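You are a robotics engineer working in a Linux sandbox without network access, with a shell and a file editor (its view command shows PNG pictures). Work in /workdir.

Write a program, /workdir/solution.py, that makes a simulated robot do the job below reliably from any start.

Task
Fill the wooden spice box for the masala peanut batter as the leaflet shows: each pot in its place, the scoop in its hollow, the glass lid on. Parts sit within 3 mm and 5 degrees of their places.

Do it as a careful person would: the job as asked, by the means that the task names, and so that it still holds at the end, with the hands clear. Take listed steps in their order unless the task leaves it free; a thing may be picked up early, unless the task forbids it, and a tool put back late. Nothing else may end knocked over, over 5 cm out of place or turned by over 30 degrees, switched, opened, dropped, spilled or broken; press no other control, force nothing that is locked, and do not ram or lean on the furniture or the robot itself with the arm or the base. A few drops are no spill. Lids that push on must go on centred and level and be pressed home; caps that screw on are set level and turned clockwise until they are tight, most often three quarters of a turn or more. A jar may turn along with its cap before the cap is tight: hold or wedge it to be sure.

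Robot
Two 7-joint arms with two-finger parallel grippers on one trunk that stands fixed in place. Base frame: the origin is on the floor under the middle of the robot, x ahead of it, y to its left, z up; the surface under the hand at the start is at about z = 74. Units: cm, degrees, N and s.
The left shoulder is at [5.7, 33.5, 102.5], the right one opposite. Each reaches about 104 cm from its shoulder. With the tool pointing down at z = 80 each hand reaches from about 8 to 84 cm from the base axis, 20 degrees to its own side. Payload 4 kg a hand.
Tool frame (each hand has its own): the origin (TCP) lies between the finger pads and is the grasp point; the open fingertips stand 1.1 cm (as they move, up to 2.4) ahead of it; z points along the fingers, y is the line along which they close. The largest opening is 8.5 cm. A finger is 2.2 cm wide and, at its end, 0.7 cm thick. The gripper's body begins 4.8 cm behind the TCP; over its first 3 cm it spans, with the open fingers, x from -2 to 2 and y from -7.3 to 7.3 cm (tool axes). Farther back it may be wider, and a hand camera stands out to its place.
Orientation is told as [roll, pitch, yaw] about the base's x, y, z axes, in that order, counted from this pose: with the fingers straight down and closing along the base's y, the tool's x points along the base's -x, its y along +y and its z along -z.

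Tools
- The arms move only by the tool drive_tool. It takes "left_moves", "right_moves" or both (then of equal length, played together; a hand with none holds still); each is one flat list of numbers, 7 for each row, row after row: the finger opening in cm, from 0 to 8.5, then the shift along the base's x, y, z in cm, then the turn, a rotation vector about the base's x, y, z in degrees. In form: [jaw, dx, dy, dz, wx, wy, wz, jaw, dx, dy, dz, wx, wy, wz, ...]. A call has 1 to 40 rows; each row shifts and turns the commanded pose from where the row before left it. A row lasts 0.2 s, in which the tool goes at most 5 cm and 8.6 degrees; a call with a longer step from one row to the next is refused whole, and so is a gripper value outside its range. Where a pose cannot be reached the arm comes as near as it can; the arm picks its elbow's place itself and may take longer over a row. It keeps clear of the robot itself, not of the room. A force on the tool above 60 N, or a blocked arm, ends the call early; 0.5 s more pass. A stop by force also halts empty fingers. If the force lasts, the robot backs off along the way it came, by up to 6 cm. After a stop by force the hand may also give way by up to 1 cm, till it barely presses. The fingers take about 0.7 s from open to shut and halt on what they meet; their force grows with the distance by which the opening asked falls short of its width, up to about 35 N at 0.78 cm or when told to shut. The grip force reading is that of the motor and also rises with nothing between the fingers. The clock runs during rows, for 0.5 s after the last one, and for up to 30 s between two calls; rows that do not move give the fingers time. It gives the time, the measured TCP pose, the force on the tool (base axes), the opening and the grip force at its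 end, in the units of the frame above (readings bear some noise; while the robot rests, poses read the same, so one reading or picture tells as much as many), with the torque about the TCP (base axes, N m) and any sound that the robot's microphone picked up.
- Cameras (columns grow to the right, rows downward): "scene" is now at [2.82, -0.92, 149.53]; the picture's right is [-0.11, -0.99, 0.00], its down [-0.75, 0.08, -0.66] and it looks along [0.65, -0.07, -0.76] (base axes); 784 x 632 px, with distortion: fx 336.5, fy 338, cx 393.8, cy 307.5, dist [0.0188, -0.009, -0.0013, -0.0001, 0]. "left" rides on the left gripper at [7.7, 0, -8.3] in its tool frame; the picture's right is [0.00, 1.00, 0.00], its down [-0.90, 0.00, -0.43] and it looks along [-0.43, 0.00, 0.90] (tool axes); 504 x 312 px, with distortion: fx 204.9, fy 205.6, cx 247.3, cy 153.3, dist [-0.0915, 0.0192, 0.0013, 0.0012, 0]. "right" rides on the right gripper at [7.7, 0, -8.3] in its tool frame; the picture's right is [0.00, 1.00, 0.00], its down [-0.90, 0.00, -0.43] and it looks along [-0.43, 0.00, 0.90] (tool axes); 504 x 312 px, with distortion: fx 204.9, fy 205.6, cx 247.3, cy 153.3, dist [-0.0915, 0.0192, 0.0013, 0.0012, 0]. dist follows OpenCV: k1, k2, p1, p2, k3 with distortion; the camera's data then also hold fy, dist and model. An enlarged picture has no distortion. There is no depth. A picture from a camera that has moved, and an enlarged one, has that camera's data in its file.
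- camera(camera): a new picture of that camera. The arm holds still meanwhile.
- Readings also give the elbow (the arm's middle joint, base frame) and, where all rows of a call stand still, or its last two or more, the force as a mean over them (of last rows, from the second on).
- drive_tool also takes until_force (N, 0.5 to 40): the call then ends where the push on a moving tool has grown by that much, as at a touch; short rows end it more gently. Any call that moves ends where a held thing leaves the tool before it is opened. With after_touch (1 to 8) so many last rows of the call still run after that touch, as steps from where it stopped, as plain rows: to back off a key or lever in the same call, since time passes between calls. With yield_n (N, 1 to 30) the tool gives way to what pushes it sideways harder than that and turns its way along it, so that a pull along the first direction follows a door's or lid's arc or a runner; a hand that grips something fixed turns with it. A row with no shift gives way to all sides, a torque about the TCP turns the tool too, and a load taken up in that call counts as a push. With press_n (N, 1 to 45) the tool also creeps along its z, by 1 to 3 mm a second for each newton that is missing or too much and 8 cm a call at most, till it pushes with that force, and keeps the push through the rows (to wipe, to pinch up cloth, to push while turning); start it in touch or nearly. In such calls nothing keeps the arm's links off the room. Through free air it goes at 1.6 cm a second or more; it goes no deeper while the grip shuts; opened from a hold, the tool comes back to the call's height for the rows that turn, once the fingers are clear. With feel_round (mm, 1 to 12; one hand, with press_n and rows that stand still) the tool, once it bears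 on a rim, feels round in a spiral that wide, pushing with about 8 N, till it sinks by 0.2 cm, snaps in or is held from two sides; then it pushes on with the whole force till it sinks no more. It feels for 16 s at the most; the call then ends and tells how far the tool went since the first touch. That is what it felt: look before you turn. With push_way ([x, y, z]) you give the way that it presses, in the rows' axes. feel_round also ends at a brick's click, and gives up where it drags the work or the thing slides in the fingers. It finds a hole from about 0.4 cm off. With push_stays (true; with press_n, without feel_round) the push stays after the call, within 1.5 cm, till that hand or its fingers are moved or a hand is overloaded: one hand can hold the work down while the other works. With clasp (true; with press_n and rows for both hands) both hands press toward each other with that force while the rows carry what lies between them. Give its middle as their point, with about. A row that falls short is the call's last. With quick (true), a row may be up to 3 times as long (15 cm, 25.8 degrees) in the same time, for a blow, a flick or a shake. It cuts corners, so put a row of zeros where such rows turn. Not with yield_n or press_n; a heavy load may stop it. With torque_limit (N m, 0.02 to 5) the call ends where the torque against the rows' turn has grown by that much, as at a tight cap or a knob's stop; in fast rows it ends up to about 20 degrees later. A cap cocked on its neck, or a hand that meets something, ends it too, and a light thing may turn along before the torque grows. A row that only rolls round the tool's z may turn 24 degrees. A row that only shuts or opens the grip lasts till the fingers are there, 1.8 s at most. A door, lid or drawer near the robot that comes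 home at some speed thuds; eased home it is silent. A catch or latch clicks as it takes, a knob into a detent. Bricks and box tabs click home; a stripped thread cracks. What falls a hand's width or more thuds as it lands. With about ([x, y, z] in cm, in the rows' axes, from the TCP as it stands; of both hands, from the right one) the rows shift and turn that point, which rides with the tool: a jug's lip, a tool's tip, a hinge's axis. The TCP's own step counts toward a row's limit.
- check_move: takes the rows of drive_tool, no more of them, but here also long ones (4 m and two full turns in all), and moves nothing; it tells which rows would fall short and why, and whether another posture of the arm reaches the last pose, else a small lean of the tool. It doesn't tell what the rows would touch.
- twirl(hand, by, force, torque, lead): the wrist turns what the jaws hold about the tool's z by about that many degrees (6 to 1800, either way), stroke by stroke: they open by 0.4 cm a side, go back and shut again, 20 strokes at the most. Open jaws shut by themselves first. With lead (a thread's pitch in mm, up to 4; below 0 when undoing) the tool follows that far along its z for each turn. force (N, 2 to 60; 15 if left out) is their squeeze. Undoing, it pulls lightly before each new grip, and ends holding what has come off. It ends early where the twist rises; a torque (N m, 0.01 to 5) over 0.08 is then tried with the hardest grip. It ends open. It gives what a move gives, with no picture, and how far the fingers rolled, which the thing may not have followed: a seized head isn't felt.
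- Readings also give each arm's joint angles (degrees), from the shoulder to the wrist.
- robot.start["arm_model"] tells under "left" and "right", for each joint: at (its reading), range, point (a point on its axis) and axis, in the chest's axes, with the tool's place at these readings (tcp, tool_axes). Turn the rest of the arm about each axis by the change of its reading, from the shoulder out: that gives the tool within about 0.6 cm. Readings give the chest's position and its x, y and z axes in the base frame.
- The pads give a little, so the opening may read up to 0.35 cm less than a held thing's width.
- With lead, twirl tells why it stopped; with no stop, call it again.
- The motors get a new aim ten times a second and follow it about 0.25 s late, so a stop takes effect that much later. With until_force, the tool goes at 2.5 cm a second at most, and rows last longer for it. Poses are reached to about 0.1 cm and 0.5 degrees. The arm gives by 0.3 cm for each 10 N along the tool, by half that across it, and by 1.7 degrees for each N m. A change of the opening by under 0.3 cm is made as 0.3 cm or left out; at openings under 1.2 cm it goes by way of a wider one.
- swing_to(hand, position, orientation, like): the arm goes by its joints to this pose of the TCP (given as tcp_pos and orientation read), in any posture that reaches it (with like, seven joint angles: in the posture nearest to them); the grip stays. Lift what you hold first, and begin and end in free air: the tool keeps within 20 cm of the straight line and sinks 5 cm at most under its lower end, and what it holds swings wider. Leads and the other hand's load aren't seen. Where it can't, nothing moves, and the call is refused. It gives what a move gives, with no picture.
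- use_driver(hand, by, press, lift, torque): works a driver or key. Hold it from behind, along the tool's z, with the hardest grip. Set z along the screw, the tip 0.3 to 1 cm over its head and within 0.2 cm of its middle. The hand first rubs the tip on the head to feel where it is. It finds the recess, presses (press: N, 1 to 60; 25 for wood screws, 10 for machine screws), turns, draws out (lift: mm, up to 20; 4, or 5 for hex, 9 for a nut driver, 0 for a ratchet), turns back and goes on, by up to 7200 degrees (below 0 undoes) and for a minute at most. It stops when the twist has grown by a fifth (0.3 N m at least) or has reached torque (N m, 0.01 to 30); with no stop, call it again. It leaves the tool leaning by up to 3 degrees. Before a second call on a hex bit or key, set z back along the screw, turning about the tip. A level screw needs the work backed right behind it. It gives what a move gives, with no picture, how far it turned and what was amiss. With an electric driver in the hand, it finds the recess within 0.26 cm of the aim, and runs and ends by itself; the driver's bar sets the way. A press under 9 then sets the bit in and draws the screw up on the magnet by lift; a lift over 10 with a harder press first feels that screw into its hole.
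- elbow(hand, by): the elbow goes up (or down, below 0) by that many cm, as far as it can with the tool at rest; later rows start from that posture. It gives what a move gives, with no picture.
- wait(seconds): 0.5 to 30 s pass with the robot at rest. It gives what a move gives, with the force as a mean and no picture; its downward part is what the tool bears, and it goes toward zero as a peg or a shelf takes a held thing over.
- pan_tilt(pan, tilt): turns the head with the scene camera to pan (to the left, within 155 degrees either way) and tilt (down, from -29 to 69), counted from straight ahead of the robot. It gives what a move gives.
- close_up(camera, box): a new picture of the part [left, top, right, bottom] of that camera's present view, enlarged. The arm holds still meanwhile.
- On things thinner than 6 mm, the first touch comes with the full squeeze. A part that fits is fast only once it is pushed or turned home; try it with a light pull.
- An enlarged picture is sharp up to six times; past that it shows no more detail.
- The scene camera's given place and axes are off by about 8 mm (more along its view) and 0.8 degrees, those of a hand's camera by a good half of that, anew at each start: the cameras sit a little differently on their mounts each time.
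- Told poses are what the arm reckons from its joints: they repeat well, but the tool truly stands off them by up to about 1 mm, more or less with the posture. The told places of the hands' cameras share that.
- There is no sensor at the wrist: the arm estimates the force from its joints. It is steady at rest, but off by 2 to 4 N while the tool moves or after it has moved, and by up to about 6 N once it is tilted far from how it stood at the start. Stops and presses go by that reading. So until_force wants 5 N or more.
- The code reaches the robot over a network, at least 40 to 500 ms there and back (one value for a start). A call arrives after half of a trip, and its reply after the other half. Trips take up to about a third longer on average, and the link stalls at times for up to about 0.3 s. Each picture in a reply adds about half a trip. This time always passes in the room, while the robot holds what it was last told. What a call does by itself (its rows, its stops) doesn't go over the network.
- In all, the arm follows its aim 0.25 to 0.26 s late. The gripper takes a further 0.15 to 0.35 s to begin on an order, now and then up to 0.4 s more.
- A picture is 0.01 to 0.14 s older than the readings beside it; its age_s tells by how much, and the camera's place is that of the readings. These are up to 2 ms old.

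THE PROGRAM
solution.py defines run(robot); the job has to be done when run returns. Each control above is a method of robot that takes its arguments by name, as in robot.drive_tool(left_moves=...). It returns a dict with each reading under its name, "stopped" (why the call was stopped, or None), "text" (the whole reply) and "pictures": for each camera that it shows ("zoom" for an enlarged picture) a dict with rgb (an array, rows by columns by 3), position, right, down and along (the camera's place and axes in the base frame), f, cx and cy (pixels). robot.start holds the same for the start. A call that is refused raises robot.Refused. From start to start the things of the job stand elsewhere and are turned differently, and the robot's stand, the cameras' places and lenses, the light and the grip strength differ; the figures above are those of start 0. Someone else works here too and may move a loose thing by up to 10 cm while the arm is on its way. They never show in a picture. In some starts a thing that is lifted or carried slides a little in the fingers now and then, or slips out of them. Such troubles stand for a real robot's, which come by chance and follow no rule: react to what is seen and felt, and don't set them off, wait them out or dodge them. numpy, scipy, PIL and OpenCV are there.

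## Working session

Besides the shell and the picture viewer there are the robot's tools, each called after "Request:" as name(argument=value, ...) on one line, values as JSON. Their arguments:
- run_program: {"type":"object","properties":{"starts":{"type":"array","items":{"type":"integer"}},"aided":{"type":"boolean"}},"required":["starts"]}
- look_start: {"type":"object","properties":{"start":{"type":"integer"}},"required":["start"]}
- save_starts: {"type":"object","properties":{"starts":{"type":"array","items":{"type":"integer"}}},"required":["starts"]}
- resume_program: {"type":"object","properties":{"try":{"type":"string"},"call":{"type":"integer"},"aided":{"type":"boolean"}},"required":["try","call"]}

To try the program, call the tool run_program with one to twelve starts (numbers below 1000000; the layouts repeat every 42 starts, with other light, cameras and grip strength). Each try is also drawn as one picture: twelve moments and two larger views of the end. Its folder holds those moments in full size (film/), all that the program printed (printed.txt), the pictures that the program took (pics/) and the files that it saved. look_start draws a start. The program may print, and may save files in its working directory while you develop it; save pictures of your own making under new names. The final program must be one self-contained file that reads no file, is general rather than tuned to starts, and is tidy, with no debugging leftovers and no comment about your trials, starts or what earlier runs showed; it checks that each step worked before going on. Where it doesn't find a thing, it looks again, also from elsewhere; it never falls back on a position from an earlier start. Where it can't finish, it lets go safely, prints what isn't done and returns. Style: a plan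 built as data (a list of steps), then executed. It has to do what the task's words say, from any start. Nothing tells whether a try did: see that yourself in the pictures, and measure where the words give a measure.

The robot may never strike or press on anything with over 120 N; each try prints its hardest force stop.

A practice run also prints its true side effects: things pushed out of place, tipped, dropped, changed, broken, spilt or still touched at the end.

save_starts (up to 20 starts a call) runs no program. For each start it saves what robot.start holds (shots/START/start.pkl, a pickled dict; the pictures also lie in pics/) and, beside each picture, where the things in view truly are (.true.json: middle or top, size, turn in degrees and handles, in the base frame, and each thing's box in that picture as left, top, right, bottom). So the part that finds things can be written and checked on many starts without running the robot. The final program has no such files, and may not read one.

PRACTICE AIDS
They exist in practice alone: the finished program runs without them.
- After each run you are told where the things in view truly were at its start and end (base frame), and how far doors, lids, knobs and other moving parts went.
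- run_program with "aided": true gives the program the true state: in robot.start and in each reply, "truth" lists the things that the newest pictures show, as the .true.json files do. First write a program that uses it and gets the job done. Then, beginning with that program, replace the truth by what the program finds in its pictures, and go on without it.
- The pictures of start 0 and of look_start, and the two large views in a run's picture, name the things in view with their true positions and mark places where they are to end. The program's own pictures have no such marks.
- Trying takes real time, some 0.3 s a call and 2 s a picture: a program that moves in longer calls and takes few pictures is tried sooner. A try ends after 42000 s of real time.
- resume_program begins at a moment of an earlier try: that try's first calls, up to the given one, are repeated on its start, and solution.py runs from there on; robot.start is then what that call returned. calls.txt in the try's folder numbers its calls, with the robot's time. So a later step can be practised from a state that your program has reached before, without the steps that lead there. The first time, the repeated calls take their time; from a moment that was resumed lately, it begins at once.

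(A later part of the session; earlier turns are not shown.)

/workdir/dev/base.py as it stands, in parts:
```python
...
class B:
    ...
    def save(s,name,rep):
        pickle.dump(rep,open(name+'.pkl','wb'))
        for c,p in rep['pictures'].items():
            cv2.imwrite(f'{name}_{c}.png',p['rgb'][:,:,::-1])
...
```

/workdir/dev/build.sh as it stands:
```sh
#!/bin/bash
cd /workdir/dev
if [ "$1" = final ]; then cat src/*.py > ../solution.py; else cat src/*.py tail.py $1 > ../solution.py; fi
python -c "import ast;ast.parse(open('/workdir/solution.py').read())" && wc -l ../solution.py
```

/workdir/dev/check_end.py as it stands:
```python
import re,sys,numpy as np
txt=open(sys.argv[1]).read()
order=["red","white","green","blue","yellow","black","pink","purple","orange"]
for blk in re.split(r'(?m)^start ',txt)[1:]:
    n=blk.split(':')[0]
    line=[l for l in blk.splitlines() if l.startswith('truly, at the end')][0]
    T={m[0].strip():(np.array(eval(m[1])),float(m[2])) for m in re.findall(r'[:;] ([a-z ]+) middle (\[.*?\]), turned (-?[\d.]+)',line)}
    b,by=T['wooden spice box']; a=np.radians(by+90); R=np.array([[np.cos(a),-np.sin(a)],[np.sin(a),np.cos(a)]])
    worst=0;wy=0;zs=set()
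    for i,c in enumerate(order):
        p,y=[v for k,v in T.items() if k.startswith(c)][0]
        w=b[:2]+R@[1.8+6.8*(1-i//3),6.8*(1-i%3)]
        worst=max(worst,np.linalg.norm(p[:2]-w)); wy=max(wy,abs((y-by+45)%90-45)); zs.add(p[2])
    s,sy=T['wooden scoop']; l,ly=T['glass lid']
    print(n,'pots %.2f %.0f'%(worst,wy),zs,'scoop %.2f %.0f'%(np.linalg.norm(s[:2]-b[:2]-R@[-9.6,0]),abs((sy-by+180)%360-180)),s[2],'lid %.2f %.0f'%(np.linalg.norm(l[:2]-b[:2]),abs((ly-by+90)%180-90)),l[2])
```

```bash
cat > /tmp/r26.txt <<'E'
start 170:
truly, at the end (base frame, cm): wooden spice box middle [72.1, -18.4, 75.6], turned -89.0 degrees; red chilli pot middle [80.5, -11.4, 77.1], turned -178.0 degrees; white salt pot middle [80.7, -18.2, 77.1], turned -179.0 degrees; green mint pot middle [80.9, -25.0, 77.1], turned 1.0 degrees; blue cumin pot middle [73.8, -11.6, 77.1], turned -178.0 degrees; yellow turmeric pot middle [73.9, -18.3, 77.1], turned -88.0 degrees; black pepper pot middle [74.1, -25.1, 77.1], turned -89.0 degrees; pink rock salt pot middle [66.9, -11.7, 77.1], turned 91.0 degrees; purple carom pot middle [67.1, -18.5, 77.1], turned -88.0 degrees; orange chaat pot middle [67.3, -25.3, 77.1], turned 1.0 degrees; wooden scoop middle [62.5, -18.6, 77.4], turned -88.0 degrees; glass lid middle [72.1, -18.4, 79.2], turned -89.0 degrees; lid tray middle [69.6, -46.4, 74.7], turned -92.0 degrees
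start 183:
truly, at the end (base frame, cm): wooden spice box middle [71.7, -12.5, 75.6], turned -90.0 degrees; red chilli pot middle [80.4, -5.7, 77.1], turned -90.0 degrees; white salt pot middle [80.3, -12.5, 77.1], turned 179.0 degrees; green mint pot middle [80.4, -19.3, 77.1], turned 90.0 degrees; blue cumin pot middle [73.6, -5.7, 77.1], turned 90.0 degrees; yellow turmeric pot middle [73.5, -12.5, 77.1], turned 180.0 degrees; black pepper pot middle [73.6, -19.3, 77.1], turned 180.0 degrees; pink rock salt pot middle [66.7, -5.7, 77.1], turned -90.0 degrees; purple carom pot middle [66.8, -12.4, 77.1], turned 90.0 degrees; orange chaat pot middle [66.8, -19.4, 77.1], turned 0.0 degrees; wooden scoop middle [62.2, -12.5, 77.4], turned -90.0 degrees; glass lid middle [71.7, -12.5, 79.2], turned 90.0 degrees; lid tray middle [69.7, -39.0, 74.7], turned -90.0 degrees
start 196:
truly, at the end (base frame, cm): wooden spice box middle [73.3, -9.0, 75.6], turned -87.0 degrees; red chilli pot middle [81.5, -1.7, 77.1], turned -86.0 degrees; white salt pot middle [81.9, -8.4, 77.1], turned -87.0 degrees; green mint pot middle [82.4, -15.2, 77.1], turned -177.0 degrees; blue cumin pot middle [74.8, -2.2, 77.1], turned 94.0 degrees; yellow turmeric pot middle [75.2, -8.9, 77.1], turned 4.0 degrees; black pepper pot middle [75.6, -15.7, 77.1], turned 4.0 degrees; pink rock salt pot middle [68.0, -2.5, 77.1], turned 3.0 degrees; purple carom pot middle [68.3, -9.3, 77.1], turned -177.0 degrees; orange chaat pot middle [68.8, -16.1, 77.1], turned -86.0 degrees; wooden scoop middle [63.8, -9.6, 77.4], turned -87.0 degrees; glass lid middle [73.3, -9.0, 79.2], turned -87.0 degrees; lid tray middle [69.7, -36.0, 74.7], turned -90.0 degrees
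start 209:
truly, at the end (base frame, cm): wooden spice box middle [72.1, -6.1, 75.6], turned -88.0 degrees; red chilli pot middle [80.6, 0.9, 77.1], turned 92.0 degrees; white salt pot middle [80.7, -5.9, 77.1], turned -178.0 degrees; green mint pot middle [80.9, -12.7, 77.1], turned -89.0 degrees; blue cumin pot middle [73.7, 0.8, 77.1], turned 2.0 degrees; yellow turmeric pot middle [74.0, -6.0, 77.1], turned 1.0 degrees; black pepper pot middle [74.2, -12.8, 77.1], turned -178.0 degrees; pink rock salt pot middle [66.8, 0.6, 77.1], turned -88.0 degrees; purple carom pot middle [67.1, -6.2, 77.1], turned -89.0 degrees; orange chaat pot middle [67.3, -13.0, 77.1], turned 2.0 degrees; wooden scoop middle [62.5, -6.4, 77.4], turned -88.0 degrees; glass lid middle [72.1, -6.1, 79.2], turned -89.0 degrees; lid tray middle [69.7, -36.0, 74.7], turned -90.0 degrees
start 222:
truly, at the end (base frame, cm): wooden spice box middle [70.8, -9.6, 75.6], turned -90.0 degrees; red chilli pot middle [79.4, -2.8, 77.1], turned -180.0 degrees; white salt pot middle [79.4, -9.5, 77.1], turned -180.0 degrees; green mint pot middle [79.4, -16.3, 77.1], turned -180.0 degrees; blue cumin pot middle [72.6, -2.8, 77.1], turned 0.0 degrees; yellow turmeric pot middle [72.6, -9.5, 77.1], turned -90.0 degrees; black pepper pot middle [72.6, -16.3, 77.1], turned -90.0 degrees; pink rock salt pot middle [65.8, -2.8, 77.1], turned -90.0 degrees; purple carom pot middle [65.9, -9.5, 77.1], turned 180.0 degrees; orange chaat pot middle [65.8, -16.3, 77.1], turned 0.0 degrees; wooden scoop middle [61.2, -9.6, 77.4], turned -90.0 degrees; glass lid middle [70.7, -9.6, 79.2], turned -90.0 degrees; lid tray middle [70.0, -35.9, 74.7], turned -90.0 degrees
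start 235:
truly, at the end (base frame, cm): wooden spice box middle [72.1, -18.4, 75.6], turned -92.0 degrees; red chilli pot middle [81.0, -11.8, 77.1], turned -2.0 degrees; white salt pot middle [80.7, -18.6, 77.1], turned -92.0 degrees; green mint pot middle [80.5, -25.4, 77.1], turned -1.0 degrees; blue cumin pot middle [74.1, -11.7, 77.1], turned -92.0 degrees; yellow turmeric pot middle [73.9, -18.4, 77.1], turned -92.0 degrees; black pepper pot middle [73.7, -25.3, 77.1], turned 178.0 degrees; pink rock salt pot middle [67.3, -11.5, 77.1], turned -92.0 degrees; purple carom pot middle [67.1, -18.2, 77.1], turned 88.0 degrees; orange chaat pot middle [66.9, -25.0, 77.1], turned -2.0 degrees; wooden scoop middle [62.5, -18.2, 77.4], turned -92.0 degrees; glass lid middle [72.1, -18.3, 79.2], turned 88.0 degrees; lid tray middle [69.6, -46.3, 74.7], turned -89.0 degrees
E
python /workdir/dev/check_end.py /tmp/r26.txt; cd /workdir/runs; for s in 170 235; do echo == $s; ls 026_start$s/pics | grep png | tr '\n' ' '; echo; done; grep -n "met something" -B22 -A8 ../solution.py; grep -n "def take" -A45 ../solution.py
```

```text
170 pots 0.11 1 {np.float64(77.1)} scoop 0.03 1 77.4 lid 0.00 0 79.2
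183 pots 0.14 1 {np.float64(77.1)} scoop 0.10 0 77.4 lid 0.00 0 79.2
196 pots 0.21 1 {np.float64(77.1)} scoop 0.13 0 77.4 lid 0.00 0 79.2
209 pots 0.17 1 {np.float64(77.1)} scoop 0.04 0 77.4 lid 0.00 1 79.2
222 pots 0.14 0 {np.float64(77.1)} scoop 0.00 0 77.4 lid 0.10 0 79.2
235 pots 0.12 1 {np.float64(77.1)} scoop 0.14 0 77.4 lid 0.10 0 79.2
== 170
000_left.png 000_right.png 000_scene.png 005_zoom.png 006_zoom.png 007_zoom.png 008_zoom.png 009_zoom.png 012_left.png 014_left.png 017_left.png 023_right.png 025_right.png 028_right.png 032_zoom.png 033_zoom.png 034_zoom.png 035_zoom.png 036_zoom.png 040_right.png 046_right.png 051_right.png 052_zoom.png 055_right.png 056_zoom.png 064_right.png 068_right.png 073_right.png 078_right.png 080_zoom.png 083_right.png 084_zoom.png 091_right.png 095_right.png 099_right.png 104_right.png 105_zoom.png 109_right.png 110_zoom.png 117_right.png 120_right.png 125_right.png 129_right.png 130_zoom.png 134_right.png 135_zoom.png 142_right.png 145_right.png 150_right.png 154_right.png 155_zoom.png 159_right.png 160_zoom.png 166_right.png 171_left.png 173_zoom.png 175_zoom.png 177_zoom.png 180_zoom.png 183_zoom.png 184_zoom.png 185_zoom.png 186_zoom.png 187_zoom.png 191_left.png 195_left.png 208_right.png 211_right.png 214_right.png 224_left.png 226_zoom.png 228_zoom.png 231_zoom.png 233_zoom.png 238_right.png 248_left.png 250_zoom.png 252_zoom.png 255_zoom.png 257_zoom.png 262_right.png 267_right.png 271_right.png 272_zoom.png 275_right.png 276_zoom.png 283_right.png 286_right.png 290_right.png 294_right.png 295_zoom.png 299_right.png 300_zoom.png 306_right.png 311_left.png 316_left.png 320_left.png 321_zoom.png 324_left.png 325_zoom.png 331_left.png 337_right.png 341_right.png 345_right.png 346_zoom.png 349_right.png 350_zoom.png 357_right.png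 360_right.png 364_right.png 369_right.png 370_zoom.png 373_right.png 374_zoom.png 380_right.png 383_right.png 387_right.png 392_right.png 395_right.png 401_right.png 
== 235
000_left.png 000_right.png 000_scene.png 005_zoom.png 006_zoom.png 007_zoom.png 008_zoom.png 009_zoom.png 012_left.png 014_left.png 017_left.png 023_right.png 025_right.png 028_right.png 032_zoom.png 033_zoom.png 034_zoom.png 035_zoom.png 036_zoom.png 041_right.png 046_right.png 051_right.png 052_zoom.png 055_right.png 056_zoom.png 064_right.png 068_right.png 073_right.png 078_right.png 079_zoom.png 082_right.png 083_zoom.png 090_right.png 094_right.png 105_left.png 107_zoom.png 109_zoom.png 111_zoom.png 114_zoom.png 120_right.png 125_right.png 129_right.png 130_zoom.png 134_right.png 135_zoom.png 142_right.png 148_left.png 152_left.png 157_left.png 158_zoom.png 161_left.png 162_zoom.png 169_left.png 174_right.png 179_right.png 183_right.png 184_zoom.png 187_right.png 188_zoom.png 195_right.png 198_right.png 203_right.png 207_right.png 208_zoom.png 212_right.png 213_zoom.png 219_right.png 222_right.png 227_right.png 231_right.png 232_zoom.png 235_right.png 236_zoom.png 243_right.png 246_right.png 251_right.png 255_right.png 256_zoom.png 259_right.png 260_zoom.png 267_right.png 270_right.png 274_right.png 278_right.png 279_zoom.png 283_right.png 284_zoom.png 290_right.png 296_left.png 300_left.png 304_left.png 305_zoom.png 308_left.png 309_zoom.png 316_left.png 321_right.png 325_right.png 330_right.png 333_right.png 339_right.png 
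1401-            at_hand = [one.arm is looked and one.cost < options[0].cost + 0.4 and apart(poses[0], looked.pose) < 4.5
1402-                       and turn_between(poses[0], looked.pose) < 20 for one, poses in zip(options, routes)]
1403-            for ready, grasp, poses in sorted(zip(at_hand, options, routes), key=lambda choice: not choice[0])[:12]:
1404-                self.table.clear_for(grasp.arm)
1405-                if grasp.arm.can_follow(poses):
1406-                    break
1407-            else:
1408-                return None
1409-            grasp.arm.jaw = grasp.jaw
1410-            grasp.arm.move(poses[0])
1411-            if ready:
1412-                return grasp
1413-            looked = grasp.arm
1414-            if not self.table.observe(looked.look(), name):
1415-                self.table.examine(name)
1416-        raise Trouble("no grasp suits it")
1417-
1418-    def descend(self):
1419-        """Lower the open fingers round the part."""
1420-        arm, tool = self.grasp.arm, self.grasp.part @ self.grasp.hold
1421-        if arm.feel(tool) and apart(arm.pose, tool) > 0.4:
1422-            self.failed.append(tool)
1423:            raise Trouble("the fingers met something on the way down")
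1424-
1425-    def take(self, grasp):
1426-        """Go down round the part, see that it is still there, grip it and lift it."""
1427-        table, arm, name, self.grasp = self.table, grasp.arm, grasp.name, grasp
1428-        self.descend()
1429-        expected = table.loose[name]
1430-        seen = proven(name, [sighting([arm.look()], name, table.outline(name), expected, table.screens(name))])
1431-        if seen is None or apart(seen, expected) > 1.0:
1425:    def take(self, grasp):
1426-        """Go down round the part, see that it is still there, grip it and lift it."""
1427-        table, arm, name, self.grasp = self.table, grasp.arm, grasp.name, grasp
1428-        self.descend()
1429-        expected = table.loose[name]
1430-        seen = proven(name, [sighting([arm.look()], name, table.outline(name), expected, table.screens(name))])
1431-        if seen is None or apart(seen, expected) > 1.0:
1432-            raise Trouble("it is not between the fingers")
1433-        if apart(seen, expected) > 0.25:
1434-            self.grasp = grasp = grasp._replace(part=seen @ inverse(expected) @ grasp.part)
1435-            self.descend()
1436-        table.update(name, grasp.part)
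1437-        width = KINDS[kind_of(name)].width
1438-        arm.set_jaw(width - 1.0)
1439-        if not arm.grips(width):
1440-            self.failed.append(arm.pose)
1441-            raise Trouble("the fingers did not get it")
1442-        self.stands.append((name, levelled(grasp.part)))
1443-        arm.move(carried(grasp.part) @ grasp.hold, stride=2.0)
1444-        self.check_grip()
1445-
1446-    def check_grip(self):
1447-        if not self.grasp.arm.grips(KINDS[kind_of(self.grasp.name)].width):
1448-            raise Trouble("it slipped out of the fingers")
1449-
1450-    def held_pose(self):
1451-        return self.grasp.arm.pose @ inverse(self.grasp.hold)
1452-
1453-    def measure_hold(self, view):
1454-        """See how the part sits in the fingers now."""
1455-        arm, name, hold, guess = self.grasp.arm, self.grasp.name, self.grasp.hold, self.held_pose()
1456-        kind, outline = kind_of(name), partial(held_outline, name)
1457-        if kind != "lid":
1458-            half = (3.4, 3.4, 2.5) if kind == "pot" else (6.5, 2.5, 1)
1459-            view = arm.look(apply(guess, (CORNERS + (0, 0, 1)) * half))
1460-        fits = [fit([view], outline, arm.pose @ slide @ inverse(hold), np.multiply(KINDS[kind].play, 3),
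1461-                    (0.6, 0.4, 0.25, 0.12)) for slide in KINDS[kind].slides]
1462-        rough = max(fits, key=lambda one: one.support + 0.05 * (one is fits[0])).pose
1463-        turned = turn_between(rough, guess) > 6
1464-        start = rough if turned else frame(((rough - guess) @ hold)[:3, 3]) @ guess
1465-        found = fit([view], outline, start, KINDS[kind].play, (0.2, 0.12))
1466-        if found.support < 0.3:
1467-            raise Trouble("it can't be made out in the fingers")
1468-        self.grasp = self.grasp._replace(hold=inverse(found.pose) @ arm.pose)
1469-        if turned:
1470-            raise Trouble("it has turned in the fingers")
```

```bash
cd /workdir/runs; cat > /tmp/m.py <<'E'
import sys
from PIL import Image, ImageDraw
out=sys.argv[1]; fs=sys.argv[2:]
W,H=400,248; n=4
im=Image.new('RGB',(W*n,H*((len(fs)+n-1)//n)))
for i,f in enumerate(fs):
    p=Image.open(f).convert('RGB'); p.thumbnail((W,H)); ImageDraw.Draw(p).text((3,3),f.split('_start')[1].replace('/pics/',' '),fill=(255,255,0)); im.paste(p,(W*(i%n),H*(i//n)))
im.save(out)
E
a=026_start170/pics; b=026_start235/pics
python /tmp/m.py /tmp/m1.png $a/171_left.png $a/191_left.png $a/195_left.png $a/208_right.png $a/211_right.png $a/214_right.png $a/224_left.png $a/238_right.png $a/248_left.png $a/262_right.png $a/267_right.png $a/271_right.png $b/090_right.png $b/094_right.png $b/105_left.png $b/120_right.png $b/125_right.png $b/129_right.png
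python /tmp/m.py /tmp/m2.png 025_start3{6,7,8,9}/pics/005_zoom.png 025_start4{0,1}/pics/005_zoom.png
awk 'NR>=145 && NR<=245' 026_start170/calls.txt | tr '\n' ';' | cut -c1-3500; echo; ls 025_start37/pics | grep png | sed -n 18,45p | tr '\n' ' '
```

```text
145 270.7 s drive_tool;146 270.9 s close_up;147 273.0 s drive_tool;148 273.3 s close_up;149 275.4 s drive_tool;150 275.6 s close_up;151 281.3 s drive_tool;152 283.6 s swing_to;153 283.8 s close_up;154 284.2 s close_up;155 284.6 s close_up;156 284.9 s close_up;157 285.3 s close_up;158 289.5 s check_move;159 293.0 s drive_tool;160 293.2 s camera;161 293.7 s check_move;162 294.9 s drive_tool;163 298.8 s drive_tool;164 299.0 s camera;165 301.1 s drive_tool;166 303.5 s drive_tool;167 307.2 s drive_tool;168 311.8 s drive_tool;169 313.5 s drive_tool;170 315.6 s drive_tool;171 318.9 s drive_tool;172 321.9 s swing_to;173 322.1 s check_move;174 327.6 s drive_tool;175 327.8 s camera;176 328.5 s check_move;177 332.8 s drive_tool;178 333.0 s camera;179 333.5 s check_move;180 337.8 s drive_tool;181 338.1 s camera;182 338.7 s check_move;183 339.8 s drive_tool;184 344.1 s drive_tool;185 345.5 s drive_tool;186 347.4 s drive_tool;187 350.0 s drive_tool;188 352.9 s swing_to;189 357.0 s drive_tool;190 357.2 s camera;191 359.8 s drive_tool;192 360.0 s close_up;193 362.0 s drive_tool;194 362.3 s close_up;195 364.3 s drive_tool;196 364.5 s close_up;197 366.6 s drive_tool;198 366.8 s close_up;199 372.6 s drive_tool;200 375.5 s swing_to;201 375.7 s check_move;202 380.6 s drive_tool;203 380.8 s camera;204 381.5 s check_move;205 382.6 s drive_tool;206 386.8 s drive_tool;207 388.2 s drive_tool;208 390.1 s drive_tool;209 392.7 s drive_tool;210 395.7 s swing_to;211 399.9 s drive_tool;212 400.1 s camera;213 402.6 s drive_tool;214 402.9 s close_up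;215 404.9 s drive_tool;216 405.2 s close_up;217 407.2 s drive_tool;218 407.4 s close_up;219 409.5 s drive_tool;220 409.8 s close_up;221 415.8 s drive_tool;222 418.7 s swing_to;223 419.0 s check_move;224 423.9 s drive_tool;225 424.2 s camera;226 424.9 s check_move;227 426.1 s drive_tool;228 430.0 s drive_tool;229 430.2 s camera;230 432.1 s drive_tool;231 434.2 s drive_tool;232 438.1 s drive_tool;233 438.4 s camera;234 438.7 s close_up;235 440.3 s drive_tool;236 443.1 s drive_tool;237 443.3 s camera;238 443.6 s close_up;239 445.3 s drive_tool;240 449.5 s drive_tool;241 451.2 s drive_tool;242 453.4 s drive_tool;243 455.1 s drive_tool;244 455.3 s camera;245 455.9 s check_move;

035_zoom.png 036_zoom.png 040_left.png 046_left.png 051_left.png 052_zoom.png 056_left.png 057_zoom.png 065_left.png 071_right.png 076_right.png 084_left.png 086_zoom.png 088_zoom.png 090_zoom.png 093_zoom.png 096_left.png 101_left.png 106_left.png 107_zoom.png 110_left.png 111_zoom.png 119_left.png 126_right.png 130_right.png 135_right.png 136_zoom.png 139_right.png 
```

View /tmp/m1.png

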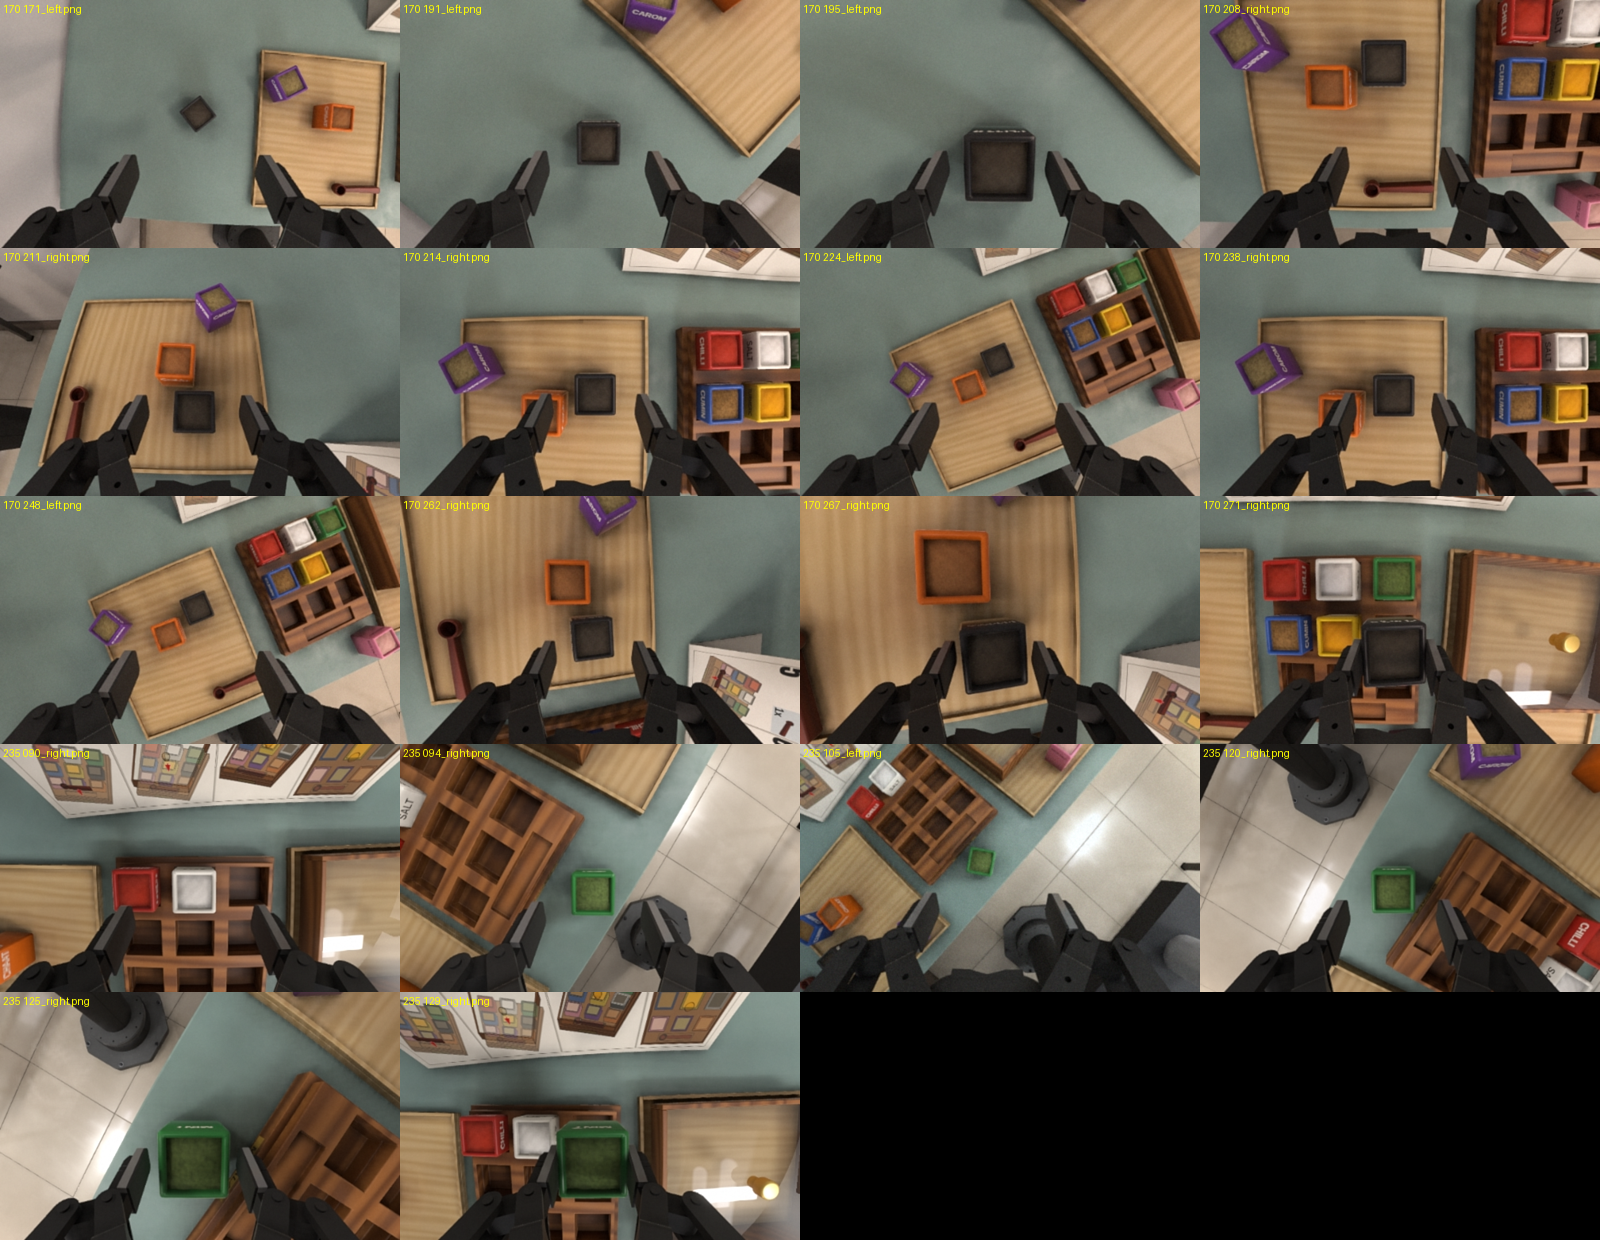

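```bash
cd /workdir/dev; cmp ../solution.py final_v2.py && ./build.sh; grep -n "def feel" -A22 ../solution.py; grep -n "def options" -B2 -A50 ../solution.py
```

```text
1743 ../solution.py
1000:    def feel(self, pose, stride=0.45):
1001-        """Go on to the pose until something is touched; says whether it was."""
1002-        return bool(self.drive(self.path([pose], stride, 3.0, eased=False), until_force=8.0))
1003-
1004-    def set_jaw(self, jaw):
1005-        self.jaw = float(np.clip(jaw, 0, 8.5))
1006-        self.drive([self.aim] * 3)
1007-
1008-    def rise(self, to=TRAVEL_Z):
1009-        if self.pose[2, 3] < to - 0.5:
1010-            top = raised(self.aim, to - self.aim[2, 3])
1011-            self.drive(self.path([top], 2.0, 7.0) + [top])
1012-
1013-    def can_follow(self, poses):
1014-        reply = self.robot.check_move(**self.moves(self.path(poses, 60.0, 45.0, eased=False)))
1015-        return "fall short" not in reply["text"]
1016-
1017-    def go_to_rest(self):
1018-        """Get out of the way of the other arm and of the scene camera."""
1019-        if apart(self.pose, self.rest) < 1:
1020-            return
1021-        self.rise()
1022-        if self.pose[2, 3] < 95:
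1377-        self.blocked = []
1378-
1379:    def options(self, name, goal, rolls=SQUARE):
1380-        """The grasps that lead to the goal, the best first. Failures bring in other openings and all rolls."""
1381-        table, jaws, failures = self.table, KINDS[kind_of(name)].jaws, len(self.failed)
1382-        found = [one._replace(cost=one.cost + self.drawback(one), jaw=min(one.jaw, jaws[failures % len(jaws)]))
1383-                 for one in grasps(table.arms, name, table.loose[name], goal, table.blocks(name),
1384-                                   SQUARE + ASKEW if failures > 1 else rolls)]
1385-        return sorted(found, key=lambda one: one.cost)
1386-
1387-    def drawback(self, grasp):
1388-        """A grasp is worse if it is like one that failed or turns a toppled part's top from the other hand."""
1389-        tool, cost = grasp.part @ grasp.hold, 0.0
1390-        if grasp.name in self.table.lies:
1391-            top = (inverse(tool) @ self.table.loose[grasp.name] @ self.table.lies[grasp.name])[:3, 2]
1392-            cost = 3 * max(0, -top[0] - grasp.arm.sign * top[1])
1393-        return cost + 0.5 * sum(turn_between(tool, other) < 25 for other in self.failed)
1394-
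1395-    def reach_for(self, name, goal, rolls=SQUARE):
1396-        """Hover over the part until there is a grasp that suits what the hand's camera shows."""
1397-        kind, looked = kind_of(name), None
1398-        for _ in range(5):
1399-            options = self.options(name, goal, rolls)[:40]
1400-            routes = [route(kind, one.hold, one.part, goal @ upright(yaw=one.turn)) for one in options]
1401-            at_hand = [one.arm is looked and one.cost < options[0].cost + 0.4 and apart(poses[0], looked.pose) < 4.5
1402-                       and turn_between(poses[0], looked.pose) < 20 for one, poses in zip(options, routes)]
1403-            for ready, grasp, poses in sorted(zip(at_hand, options, routes), key=lambda choice: not choice[0])[:12]:
1404-                self.table.clear_for(grasp.arm)
1405-                if grasp.arm.can_follow(poses):
1406-                    break
1407-            else:
1408-                return None
1409-            grasp.arm.jaw = grasp.jaw
1410-            grasp.arm.move(poses[0])
1411-            if ready:
1412-                return grasp
1413-            looked = grasp.arm
1414-            if not self.table.observe(looked.look(), name):
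1415-                self.table.examine(name)
1416-        raise Trouble("no grasp suits it")
1417-
1418-    def descend(self):
1419-        """Lower the open fingers round the part."""
1420-        arm, tool = self.grasp.arm, self.grasp.part @ self.grasp.hold
1421-        if arm.feel(tool) and apart(arm.pose, tool) > 0.4:
1422-            self.failed.append(tool)
1423-            raise Trouble("the fingers met something on the way down")
1424-
1425-    def take(self, grasp):
1426-        """Go down round the part, see that it is still there, grip it and lift it."""
1427-        table, arm, name, self.grasp = self.table, grasp.arm, grasp.name, grasp
1428-        self.descend()
1429-        expected = table.loose[name]
```

Request:
run_program(starts=[170,235,37], aided=true)

```text
start 170: the program ran to its end; ended at 555 s after 308 calls; force stops 0; side effects: none; picture: runs/027_start170/film.png
truly, at the start (base frame, cm): wooden spice box middle [72.1, -18.4, 75.6], turned -89.0 degrees; red chilli pot middle [63.9, 7.3, 77.3], turned -174.0 degrees; white salt pot middle [54.9, -19.3, 76.5], turned -84.0 degrees; green mint pot middle [57.7, -43.6, 77.3], turned 42.0 degrees; blue cumin pot middle [60.1, 20.9, 77.3], turned -177.0 degrees; yellow turmeric pot middle [57.4, -54.5, 77.3], turned -95.0 degrees; black pepper pot middle [71.7, 37.3, 76.5], turned 42.0 degrees; pink rock salt pot middle [54.9, -27.3, 76.5], turned 97.0 degrees; purple carom pot middle [78.2, 21.2, 77.3], turned -60.0 degrees; orange chaat pot middle [72.7, 11.0, 77.3], turned -92.0 degrees; wooden scoop middle [58.1, 2.9, 75.6], turned -90.0 degrees; glass lid middle [74.0, -46.5, 78.0], turned -2.0 degrees; spice tray middle [69.7, 11.0, 74.7], turned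 -90.0 degrees; lid tray middle [69.6, -46.4, 74.7], turned -92.0 degrees
truly, at the end (base frame, cm): wooden spice box middle [72.1, -18.4, 75.6], turned -89.0 degrees; red chilli pot middle [80.6, -11.4, 77.1], turned -179.0 degrees; white salt pot middle [80.7, -18.2, 77.1], turned -179.0 degrees; green mint pot middle [80.9, -24.9, 77.1], turned 1.0 degrees; blue cumin pot middle [73.8, -11.5, 77.1], turned -179.0 degrees; yellow turmeric pot middle [73.9, -18.3, 77.1], turned -88.0 degrees; black pepper pot middle [74.2, -25.1, 77.1], turned 1.0 degrees; pink rock salt pot middle [67.0, -11.8, 77.1], turned 92.0 degrees; purple carom pot middle [67.1, -18.6, 77.1], turned -89.0 degrees; orange chaat pot middle [67.3, -25.3, 77.1], turned 1.0 degrees; wooden scoop middle [62.6, -18.6, 77.4], turned -88.0 degrees; glass lid middle [72.2, -18.4, 79.2], turned -89.0 degrees; lid tray middle [69.6, -46.4, 74.7], turned -92.0 degrees
The spice box is filled and shut.
wall 66.5 elbow 48.6 leant 0 calls 308 clock 554.9 cpu 52 feels 0 aligns 0

start 235: the program ran to its end; ended at 495 s after 280 calls; force stops 0; side effects: none; picture: runs/027_start235/film.png
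truly, at the start (base frame, cm): wooden spice box middle [72.1, -18.4, 75.6], turned -92.0 degrees; red chilli pot middle [77.4, 7.2, 77.3], turned -6.0 degrees; white salt pot middle [70.9, 1.2, 77.3], turned -90.0 degrees; green mint pot middle [53.9, -21.3, 76.5], turned 120.0 degrees; blue cumin pot middle [73.6, 16.4, 77.3], turned -166.0 degrees; yellow turmeric pot middle [62.0, -63.6, 76.5], turned -67.0 degrees; black pepper pot middle [64.9, 17.3, 77.3], turned 173.0 degrees; pink rock salt pot middle [57.6, -46.6, 77.3], turned -87.0 degrees; purple carom pot middle [56.3, 1.1, 77.3], turned 127.0 degrees; orange chaat pot middle [71.2, 9.6, 77.3], turned -95.0 degrees; wooden scoop middle [70.3, 34.4, 74.8], turned 58.0 degrees; glass lid middle [74.0, -46.2, 78.0], turned 1.0 degrees; spice tray middle [68.2, 9.7, 74.7], turned -93.0 degrees
truly, at the end (base frame, cm): wooden spice box middle [72.1, -18.4, 75.6], turned -92.0 degrees; red chilli pot middle [81.0, -11.8, 77.1], turned -2.0 degrees; white salt pot middle [80.7, -18.7, 77.1], turned -92.0 degrees; green mint pot middle [80.5, -25.4, 77.1], turned 178.0 degrees; blue cumin pot middle [74.1, -11.7, 77.1], turned -92.0 degrees; yellow turmeric pot middle [73.9, -18.5, 77.1], turned -92.0 degrees; black pepper pot middle [73.7, -25.3, 77.1], turned 178.0 degrees; pink rock salt pot middle [67.4, -11.5, 77.1], turned -92.0 degrees; purple carom pot middle [67.1, -18.2, 77.1], turned 88.0 degrees; orange chaat pot middle [66.9, -25.0, 77.1], turned -2.0 degrees; wooden scoop middle [62.5, -18.2, 77.4], turned -92.0 degrees; glass lid middle [72.2, -18.4, 79.2], turned 88.0 degrees; lid tray middle [69.6, -46.3, 74.7], turned -89.0 degrees
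The spice box is filled and shut.
wall 63.5 elbow 44.31 leant 0 calls 280 clock 495.0 cpu 45 feels 1 aligns 0

start 37: the program ran to its end; ended at 549 s after 303 calls; force stops 0; side effects: none; picture: runs/027_start37/film.png
truly, at the start (base frame, cm): wooden spice box middle [70.8, -13.2, 75.6], turned -93.0 degrees; red chilli pot middle [73.0, 22.1, 77.3], turned -86.0 degrees; white salt pot middle [73.3, 6.5, 77.3], turned 97.0 degrees; green mint pot middle [52.5, -24.6, 76.5], turned 130.0 degrees; blue cumin pot middle [59.6, 36.5, 76.5], turned -74.0 degrees; yellow turmeric pot middle [65.4, -62.4, 76.5], turned -154.0 degrees; black pepper pot middle [63.1, 18.0, 77.3], turned 145.0 degrees; pink rock salt pot middle [53.2, -16.1, 76.5], turned -80.0 degrees; purple carom pot middle [62.9, 6.1, 77.3], turned -89.0 degrees; orange chaat pot middle [71.2, 14.8, 77.3], turned -91.0 degrees; wooden scoop middle [56.4, 12.4, 75.6], turned -89.0 degrees; glass lid middle [74.1, -41.0, 78.0], turned 0.0 degrees; lid tray middle [69.7, -41.0, 74.7], turned -90.0 degrees; spice tray middle [68.2, 14.7, 74.7], turned -89.0 degrees
truly, at the end (base frame, cm): wooden spice box middle [70.8, -13.2, 75.6], turned -93.0 degrees; red chilli pot middle [79.8, -6.9, 77.1], turned -3.0 degrees; white salt pot middle [79.5, -13.7, 77.1], turned 87.0 degrees; green mint pot middle [79.2, -20.5, 77.1], turned 177.0 degrees; blue cumin pot middle [73.0, -6.5, 77.1], turned -3.0 degrees; yellow turmeric pot middle [72.6, -13.3, 77.1], turned 177.0 degrees; black pepper pot middle [72.3, -20.1, 77.1], turned 177.0 degrees; pink rock salt pot middle [66.2, -6.2, 77.1], turned -93.0 degrees; purple carom pot middle [65.9, -12.9, 77.1], turned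 -93.0 degrees; orange chaat pot middle [65.5, -19.7, 77.1], turned -3.0 degrees; wooden scoop middle [61.3, -12.6, 77.4], turned -93.0 degrees; glass lid middle [70.9, -13.2, 79.2], turned 87.0 degrees; lid tray middle [69.7, -41.0, 74.7], turned -90.0 degrees
black: the fingers met something on the way down
The spice box is filled and shut.
wall 69.5 elbow 51.69 leant 0 calls 303 clock 549.3 cpu 50 feels 0 aligns 0
```

View /tmp/m2.png

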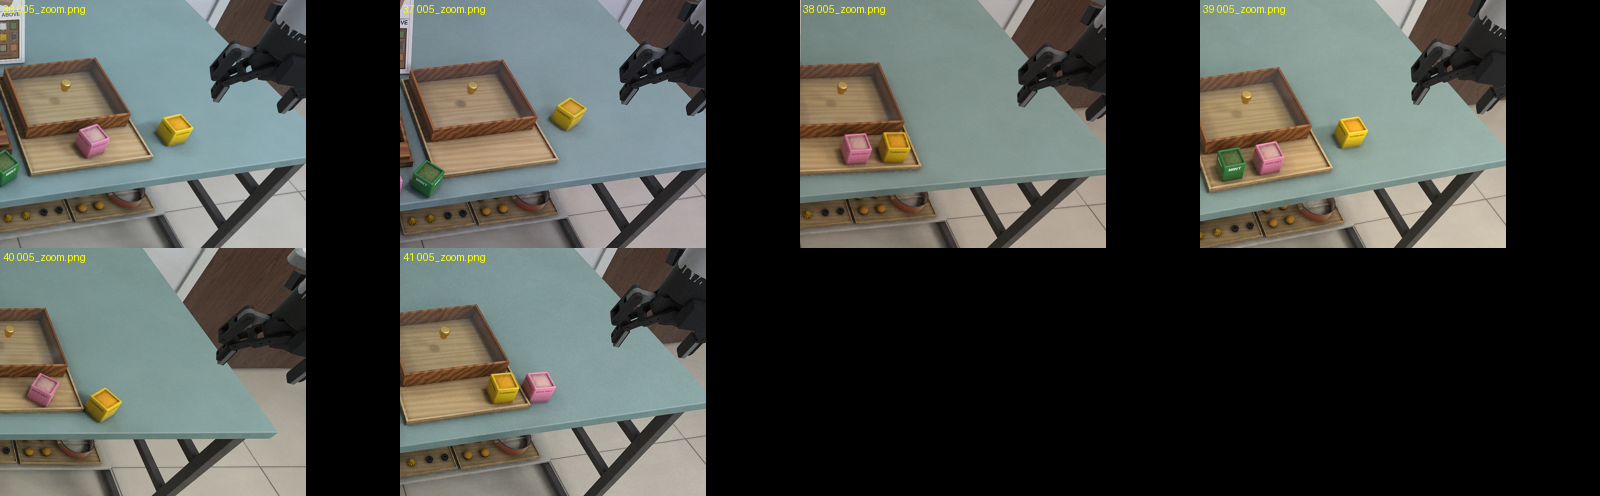

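```bash
cd /workdir/runs; n=$(grep -n "met something" 027_start37/notes.txt | head -1 | cut -d: -f1); sed -n $((n-32)),$((n+6))p 027_start37/notes.txt | cut -c1-260; cat ../dev/tail.py | head -70; ls 027_start37
```

```text
      fit outline track_box<align<insert [70.81, -13.37, 74.09, -0.0, 0.07, -2.84] d[-0.16, 0.05, -0.04, -0.0, 0.07, -0.23] 0.72 68
      fit outline track_box<align<insert [70.81, -13.37, 74.09, -0.0, 0.07, -2.84] d[-0.16, 0.05, -0.04, -0.0, 0.07, -0.24] 0.72 68
136 drive r 2 move<insert 259.8 [72.47, -13.36, 87.67] [0.2, 19.4, 177.0] E [-20.0, 130.29] w 4.8 39.3 F [1.2, 0.1, 0.1]  
137 drive r 10 feel<insert 262.5 [72.53, -13.41, 83.35] [-0.3, 19.4, 176.8] E [-19.71, 128.7] w 4.8 39.4 F [2.1, 0.6, 1.3]  
138 PIC 51 right yellow align<insert
139 PIC 52 zoom yellow measure_hold<align<insert
      fit yellow measure_hold<align<insert [72.68, -13.5, 77.92, 0.27, -0.3, -2.97] d[0.02, 0.0, 0.01, -0.0, -0.2, -0.03] 0.87 27
      fit outline track_box<align<insert [70.84, -13.39, 74.04, -0.1, 0.05, -2.82] d[0.02, -0.02, -0.05, -0.1, 0.05, 0.02] 0.83 67
      fit outline track_box<align<insert [70.84, -13.39, 74.04, -0.1, 0.06, -2.82] d[0.02, -0.02, -0.05, -0.1, 0.05, 0.02] 0.83 67
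140 drive r 2 move<insert 264.7 [72.53, -13.39, 83.4] [-0.3, 19.4, 176.8] E [-19.71, 128.7] w 4.8 39.2 F [2.0, 0.5, 1.3]  
141 drive r 16 feel<insert 268.9 [72.49, -13.34, 80.0] [0.0, 19.1, 176.9] E [-19.11, 127.02] w 4.8 39.2 F [1.2, 0.6, 3.4] stopped in row 16 (right hand): the force on the tool changed by as mu 
142 drive r 3 set_jaw<release 270.6 [72.5, -13.33, 80.0] [0.0, 19.1, 176.9] E [-19.11, 127.02] w 5.48 0.0 F [1.5, 0.4, 2.9]  
143 drive r 7 rise<release 272.7 [72.49, -13.32, 86.99] [0.0, 19.1, 176.9] E [-20.1, 129.98] w 5.48 0.1 F [2.1, -0.7, 0.9]  
144 drive r 3 set_jaw 274.6 [72.49, -13.32, 86.97] [0.0, 19.1, 176.9] E [-20.1, 129.98] w 8.47 0.0 F [2.2, -0.7, 0.9]  
145 PIC 53 right yellow is_home
      fit outline track_box<is_home [70.81, -13.41, 74.06, 0.01, 0.06, -2.87] d[-0.03, -0.02, 0.03, 0.0, 0.06, -0.05] 0.75 85
      fit outline track_box<is_home [70.81, -13.41, 74.06, 0.0, 0.06, -2.87] d[-0.03, -0.02, 0.03, 0.0, 0.06, -0.05] 0.74 84
      merit yellow 1.85 [72.6, -13.51, 74.66, -0.0, -0.0, -2.94]
147 drive r 12 move<reach_for 278.4 [62.48, 17.31, 87.17] [0.0, 19.9, -123.8] E [-12.8, 125.01] w 7.19 0.0 F [1.2, 1.3, 1.1]  
148 PIC 54 right black reach_for
      merit black 1.92 [63.08, 17.85, 74.8, 0.0, 0.0, 55.45]
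      merit purple 1.34 [62.84, 5.64, 74.8, -0.0, -0.0, 3.8]
      merit purple 1.38 [62.84, 5.64, 74.8, -0.0, -0.0, 3.32]
      merit purple 1.37 [62.83, 5.75, 74.8, 0.0, 0.0, 91.45]
      merit orange 1.84 [71.16, 14.65, 74.8, -0.0, -0.0, 89.63]
      merit scoop 1.66 [56.37, 12.26, 74.8, 0.0, 0.0, -89.15]
      merit scoop 0.94 [56.36, 12.19, 74.8, -0.0, 0.0, 88.09]
      merit scoop 1.66 [56.37, 12.26, 74.8, 0.0, 0.0, -89.15]
      merit scoop 0.94 [56.36, 12.19, 74.8, 0.0, 0.0, 88.1]
      merit scoop 1.66 [56.37, 12.26, 74.8, 0.0, 0.0, -89.15]
150 drive r 2 move<reach_for 281.7 [62.79, 17.41, 87.27] [0.1, 24.8, -124.6] E [-14.21, 126.71] w 7.19 0.0 F [1.2, 0.7, 0.6]  
151 drive r 16 feel<descend<take 285.7 [62.8, 17.34, 81.08] [-0.1, 24.9, -124.6] E [-13.4, 124.1] w 7.19 0.5 F [1.4, 0.1, 3.7] stopped in row 16 (right hand): the force on the tool changed by as mu 
PRINT black: the fingers met something on the way down
152 drive r 3 set_jaw<let_go 287.0 [62.81, 17.39, 81.1] [0.0, 25.0, -124.5] E [-13.4, 124.1] w 7.19 0.0 F [1.8, 0.8, 2.9]  
153 drive r 6 rise<let_go 288.9 [62.75, 17.38, 86.99] [0.0, 25.0, -124.6] E [-14.3, 126.7] w 7.19 0.1 F [1.3, 1.5, 0.7]  
154 drive r 6 move<examine 290.9 [59.16, 14.39, 97.21] [0.2, 24.9, -137.9] E [-15.6, 133.91] w 8.47 0.1 F [2.8, 1.4, 1.1]  
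155 PIC 55 right black examine
      merit black 1.94 [60.86, 22.69, 74.4, -0.0, -0.0, 56.09]
      merit black 1.95 [60.95, 21.84, 77.0, 0.0, -0.0, 56.11]


# ---- development logging
LOG=[]; NOTES=[]
def _six(p): return np.round(np.concatenate([p[:3,3],Rotation.from_matrix(p[:3,:3]).as_rotvec(degrees=True)]),2).tolist()
def _where():
    import sys
    f=sys._getframe(2); out=[]; name=None
    while f:
        n=f.f_code.co_name
        if n in('persist',): name=f.f_locals['label']
        if n not in('f','look','enlarged','drive','run','_run','persist','attempt','<lambda>','<listcomp>','<genexpr>','<module>','_fit') and len(out)<3 and f.f_globals is globals(): out.append(n)
        f=f.f_back
    return name,'<'.join(out)
class Rec:
    def __init__(s,robot): s.r=robot; s.start=robot.start; s.Refused=robot.Refused; s.truth={}; s.last=robot.start; s.n=0; s.elbow=0; s.job=None; s.note(robot.start,None,'start',{})
    def note(s,rep,name,tag,kw):
        for t in rep.get('truth',[]):
            n=t['name']; k=n.split()[0] if n.endswith('pot') else (n.replace(' ','_') if 'tray' in n else n.split()[-1])
            s.truth[k]=t
        if 'left_tcp_pos' in rep: s.last=rep; s.elbow=max(s.elbow,rep['left_elbow'][1])
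        for c,p in rep.get('pictures',{}).items():
            q=dict(p); q['rgb']=cv2.imencode('.png',p['rgb'])[1]
            side=kw.get('camera',c); side=None if side=='scene' else side
            e=dict(tag=tag,name=name,cam=c,pic=q,side=side,call=s.n,truth=dict(s.truth),reading={k:v for k,v in s.last.items() if k not in('pictures','truth','text','arm_model')},mount=np.eye(4))
            if s.job:
                T=s.job.table; e.update(mount=T.arms[side=='right'].mount if side else T.head.mount,loose=dict(T.loose),seated=dict(T.seated),lies=dict(T.lies),hold=s.job.grasp and s.job.grasp.hold)
            LOG.append(e); NOTES.append(f'{s.n} PIC {len(LOG)-1} {c} {name} {tag}')
    def __getattr__(s,n):
        def f(**kw):
            name,tag=_where(); s.n+=1
            try: rep=getattr(s.r,n)(**kw)
            except s.Refused as x: NOTES.append(f'{s.n} REFUSED {n} {x}'); raise
            s.note(rep,name,tag,kw)
            if n in('drive_tool','swing_to'):
                h=kw.get('hand') or ('left' if 'left_moves' in kw else 'right')
                extra=[l for l in rep['text'].split('\n') if not l.startswith(('clock','left_','right_','chest','head','stopped in')) and 'joints allow' not in l]
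                NOTES.append(' '.join(map(str,(s.n,n[:5],h[0],len(kw.get(h+'_moves',[]))//7,tag,rep['clock'],rep[h+'_tcp_pos'],rep[h+'_orientation'],'E',rep[h+'_elbow'][1:],'w',rep[h+'_gripper_width'],rep[h+'_gripper_force'],'F',rep[h+'_force'],(rep['stopped'] or '')[:70],extra or ''))))
            elif n=='check_move' and 'fall short' in rep['text']: NOTES.append(f'{s.n} check {rep["text"][:200]}')
            return rep
        return f
_plain_fit=fit
def fit(views,outline,pose,*a,**k):
    r=_plain_fit(views,outline,pose,*a,**k); name,tag=_where()
    if not tag.startswith('sighting') and not (tag.startswith('measure_hold') and a[1][0]>.3): NOTES.append(f'      fit {getattr(outline,"args",[getattr(outline,"__name__","")])[0]} {tag} {_six(r.pose)} d{_six(inverse(pose)@r.pose)} {r.support:.2f} {r.count}')
    return r
_plain_sighting=sighting
def sighting(view,name,*a,**k):
    r=_plain_sighting(view,name,*a,**k)
    if r.merit>.8 and k.get('freedom') is not ANY_WAY: NOTES.append(f'      merit {name} {r.merit:.2f} {_six(r.pose)}')
    return r
_run=run; _print=print
def print(*a): NOTES.append('PRINT '+' '.join(map(str,a))); _print(*a)
def run(robot):
    import pickle,traceback,sys,time
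    rec=Rec(robot); init=Job.__init__; t=time.process_time()
    def hook(self,r): init(self,r); rec.job=self
    Job.__init__=hook
    try: _run(rec)
    except Exception: print(traceback.format_exc())
    _print('wall',rec.job.table.arms[0].wall,'elbow',rec.elbow,'leant',sum('leant' in n for n in NOTES),'calls',rec.n,'clock',rec.last['clock'],'cpu',round(time.process_time()-t),'feels',sum('feel<insert' in n for n in NOTES)-22,'aligns',sum('PIC' in n and ' align' in n for n in NOTES)-22)
    pickle.dump(LOG,open('log.pkl','wb')); open('notes.txt','w').write('\n'.join(NOTES))
calls.txt
film
film.png
log.pkl
notes.txt
pics
printed.txt
solution.py
```

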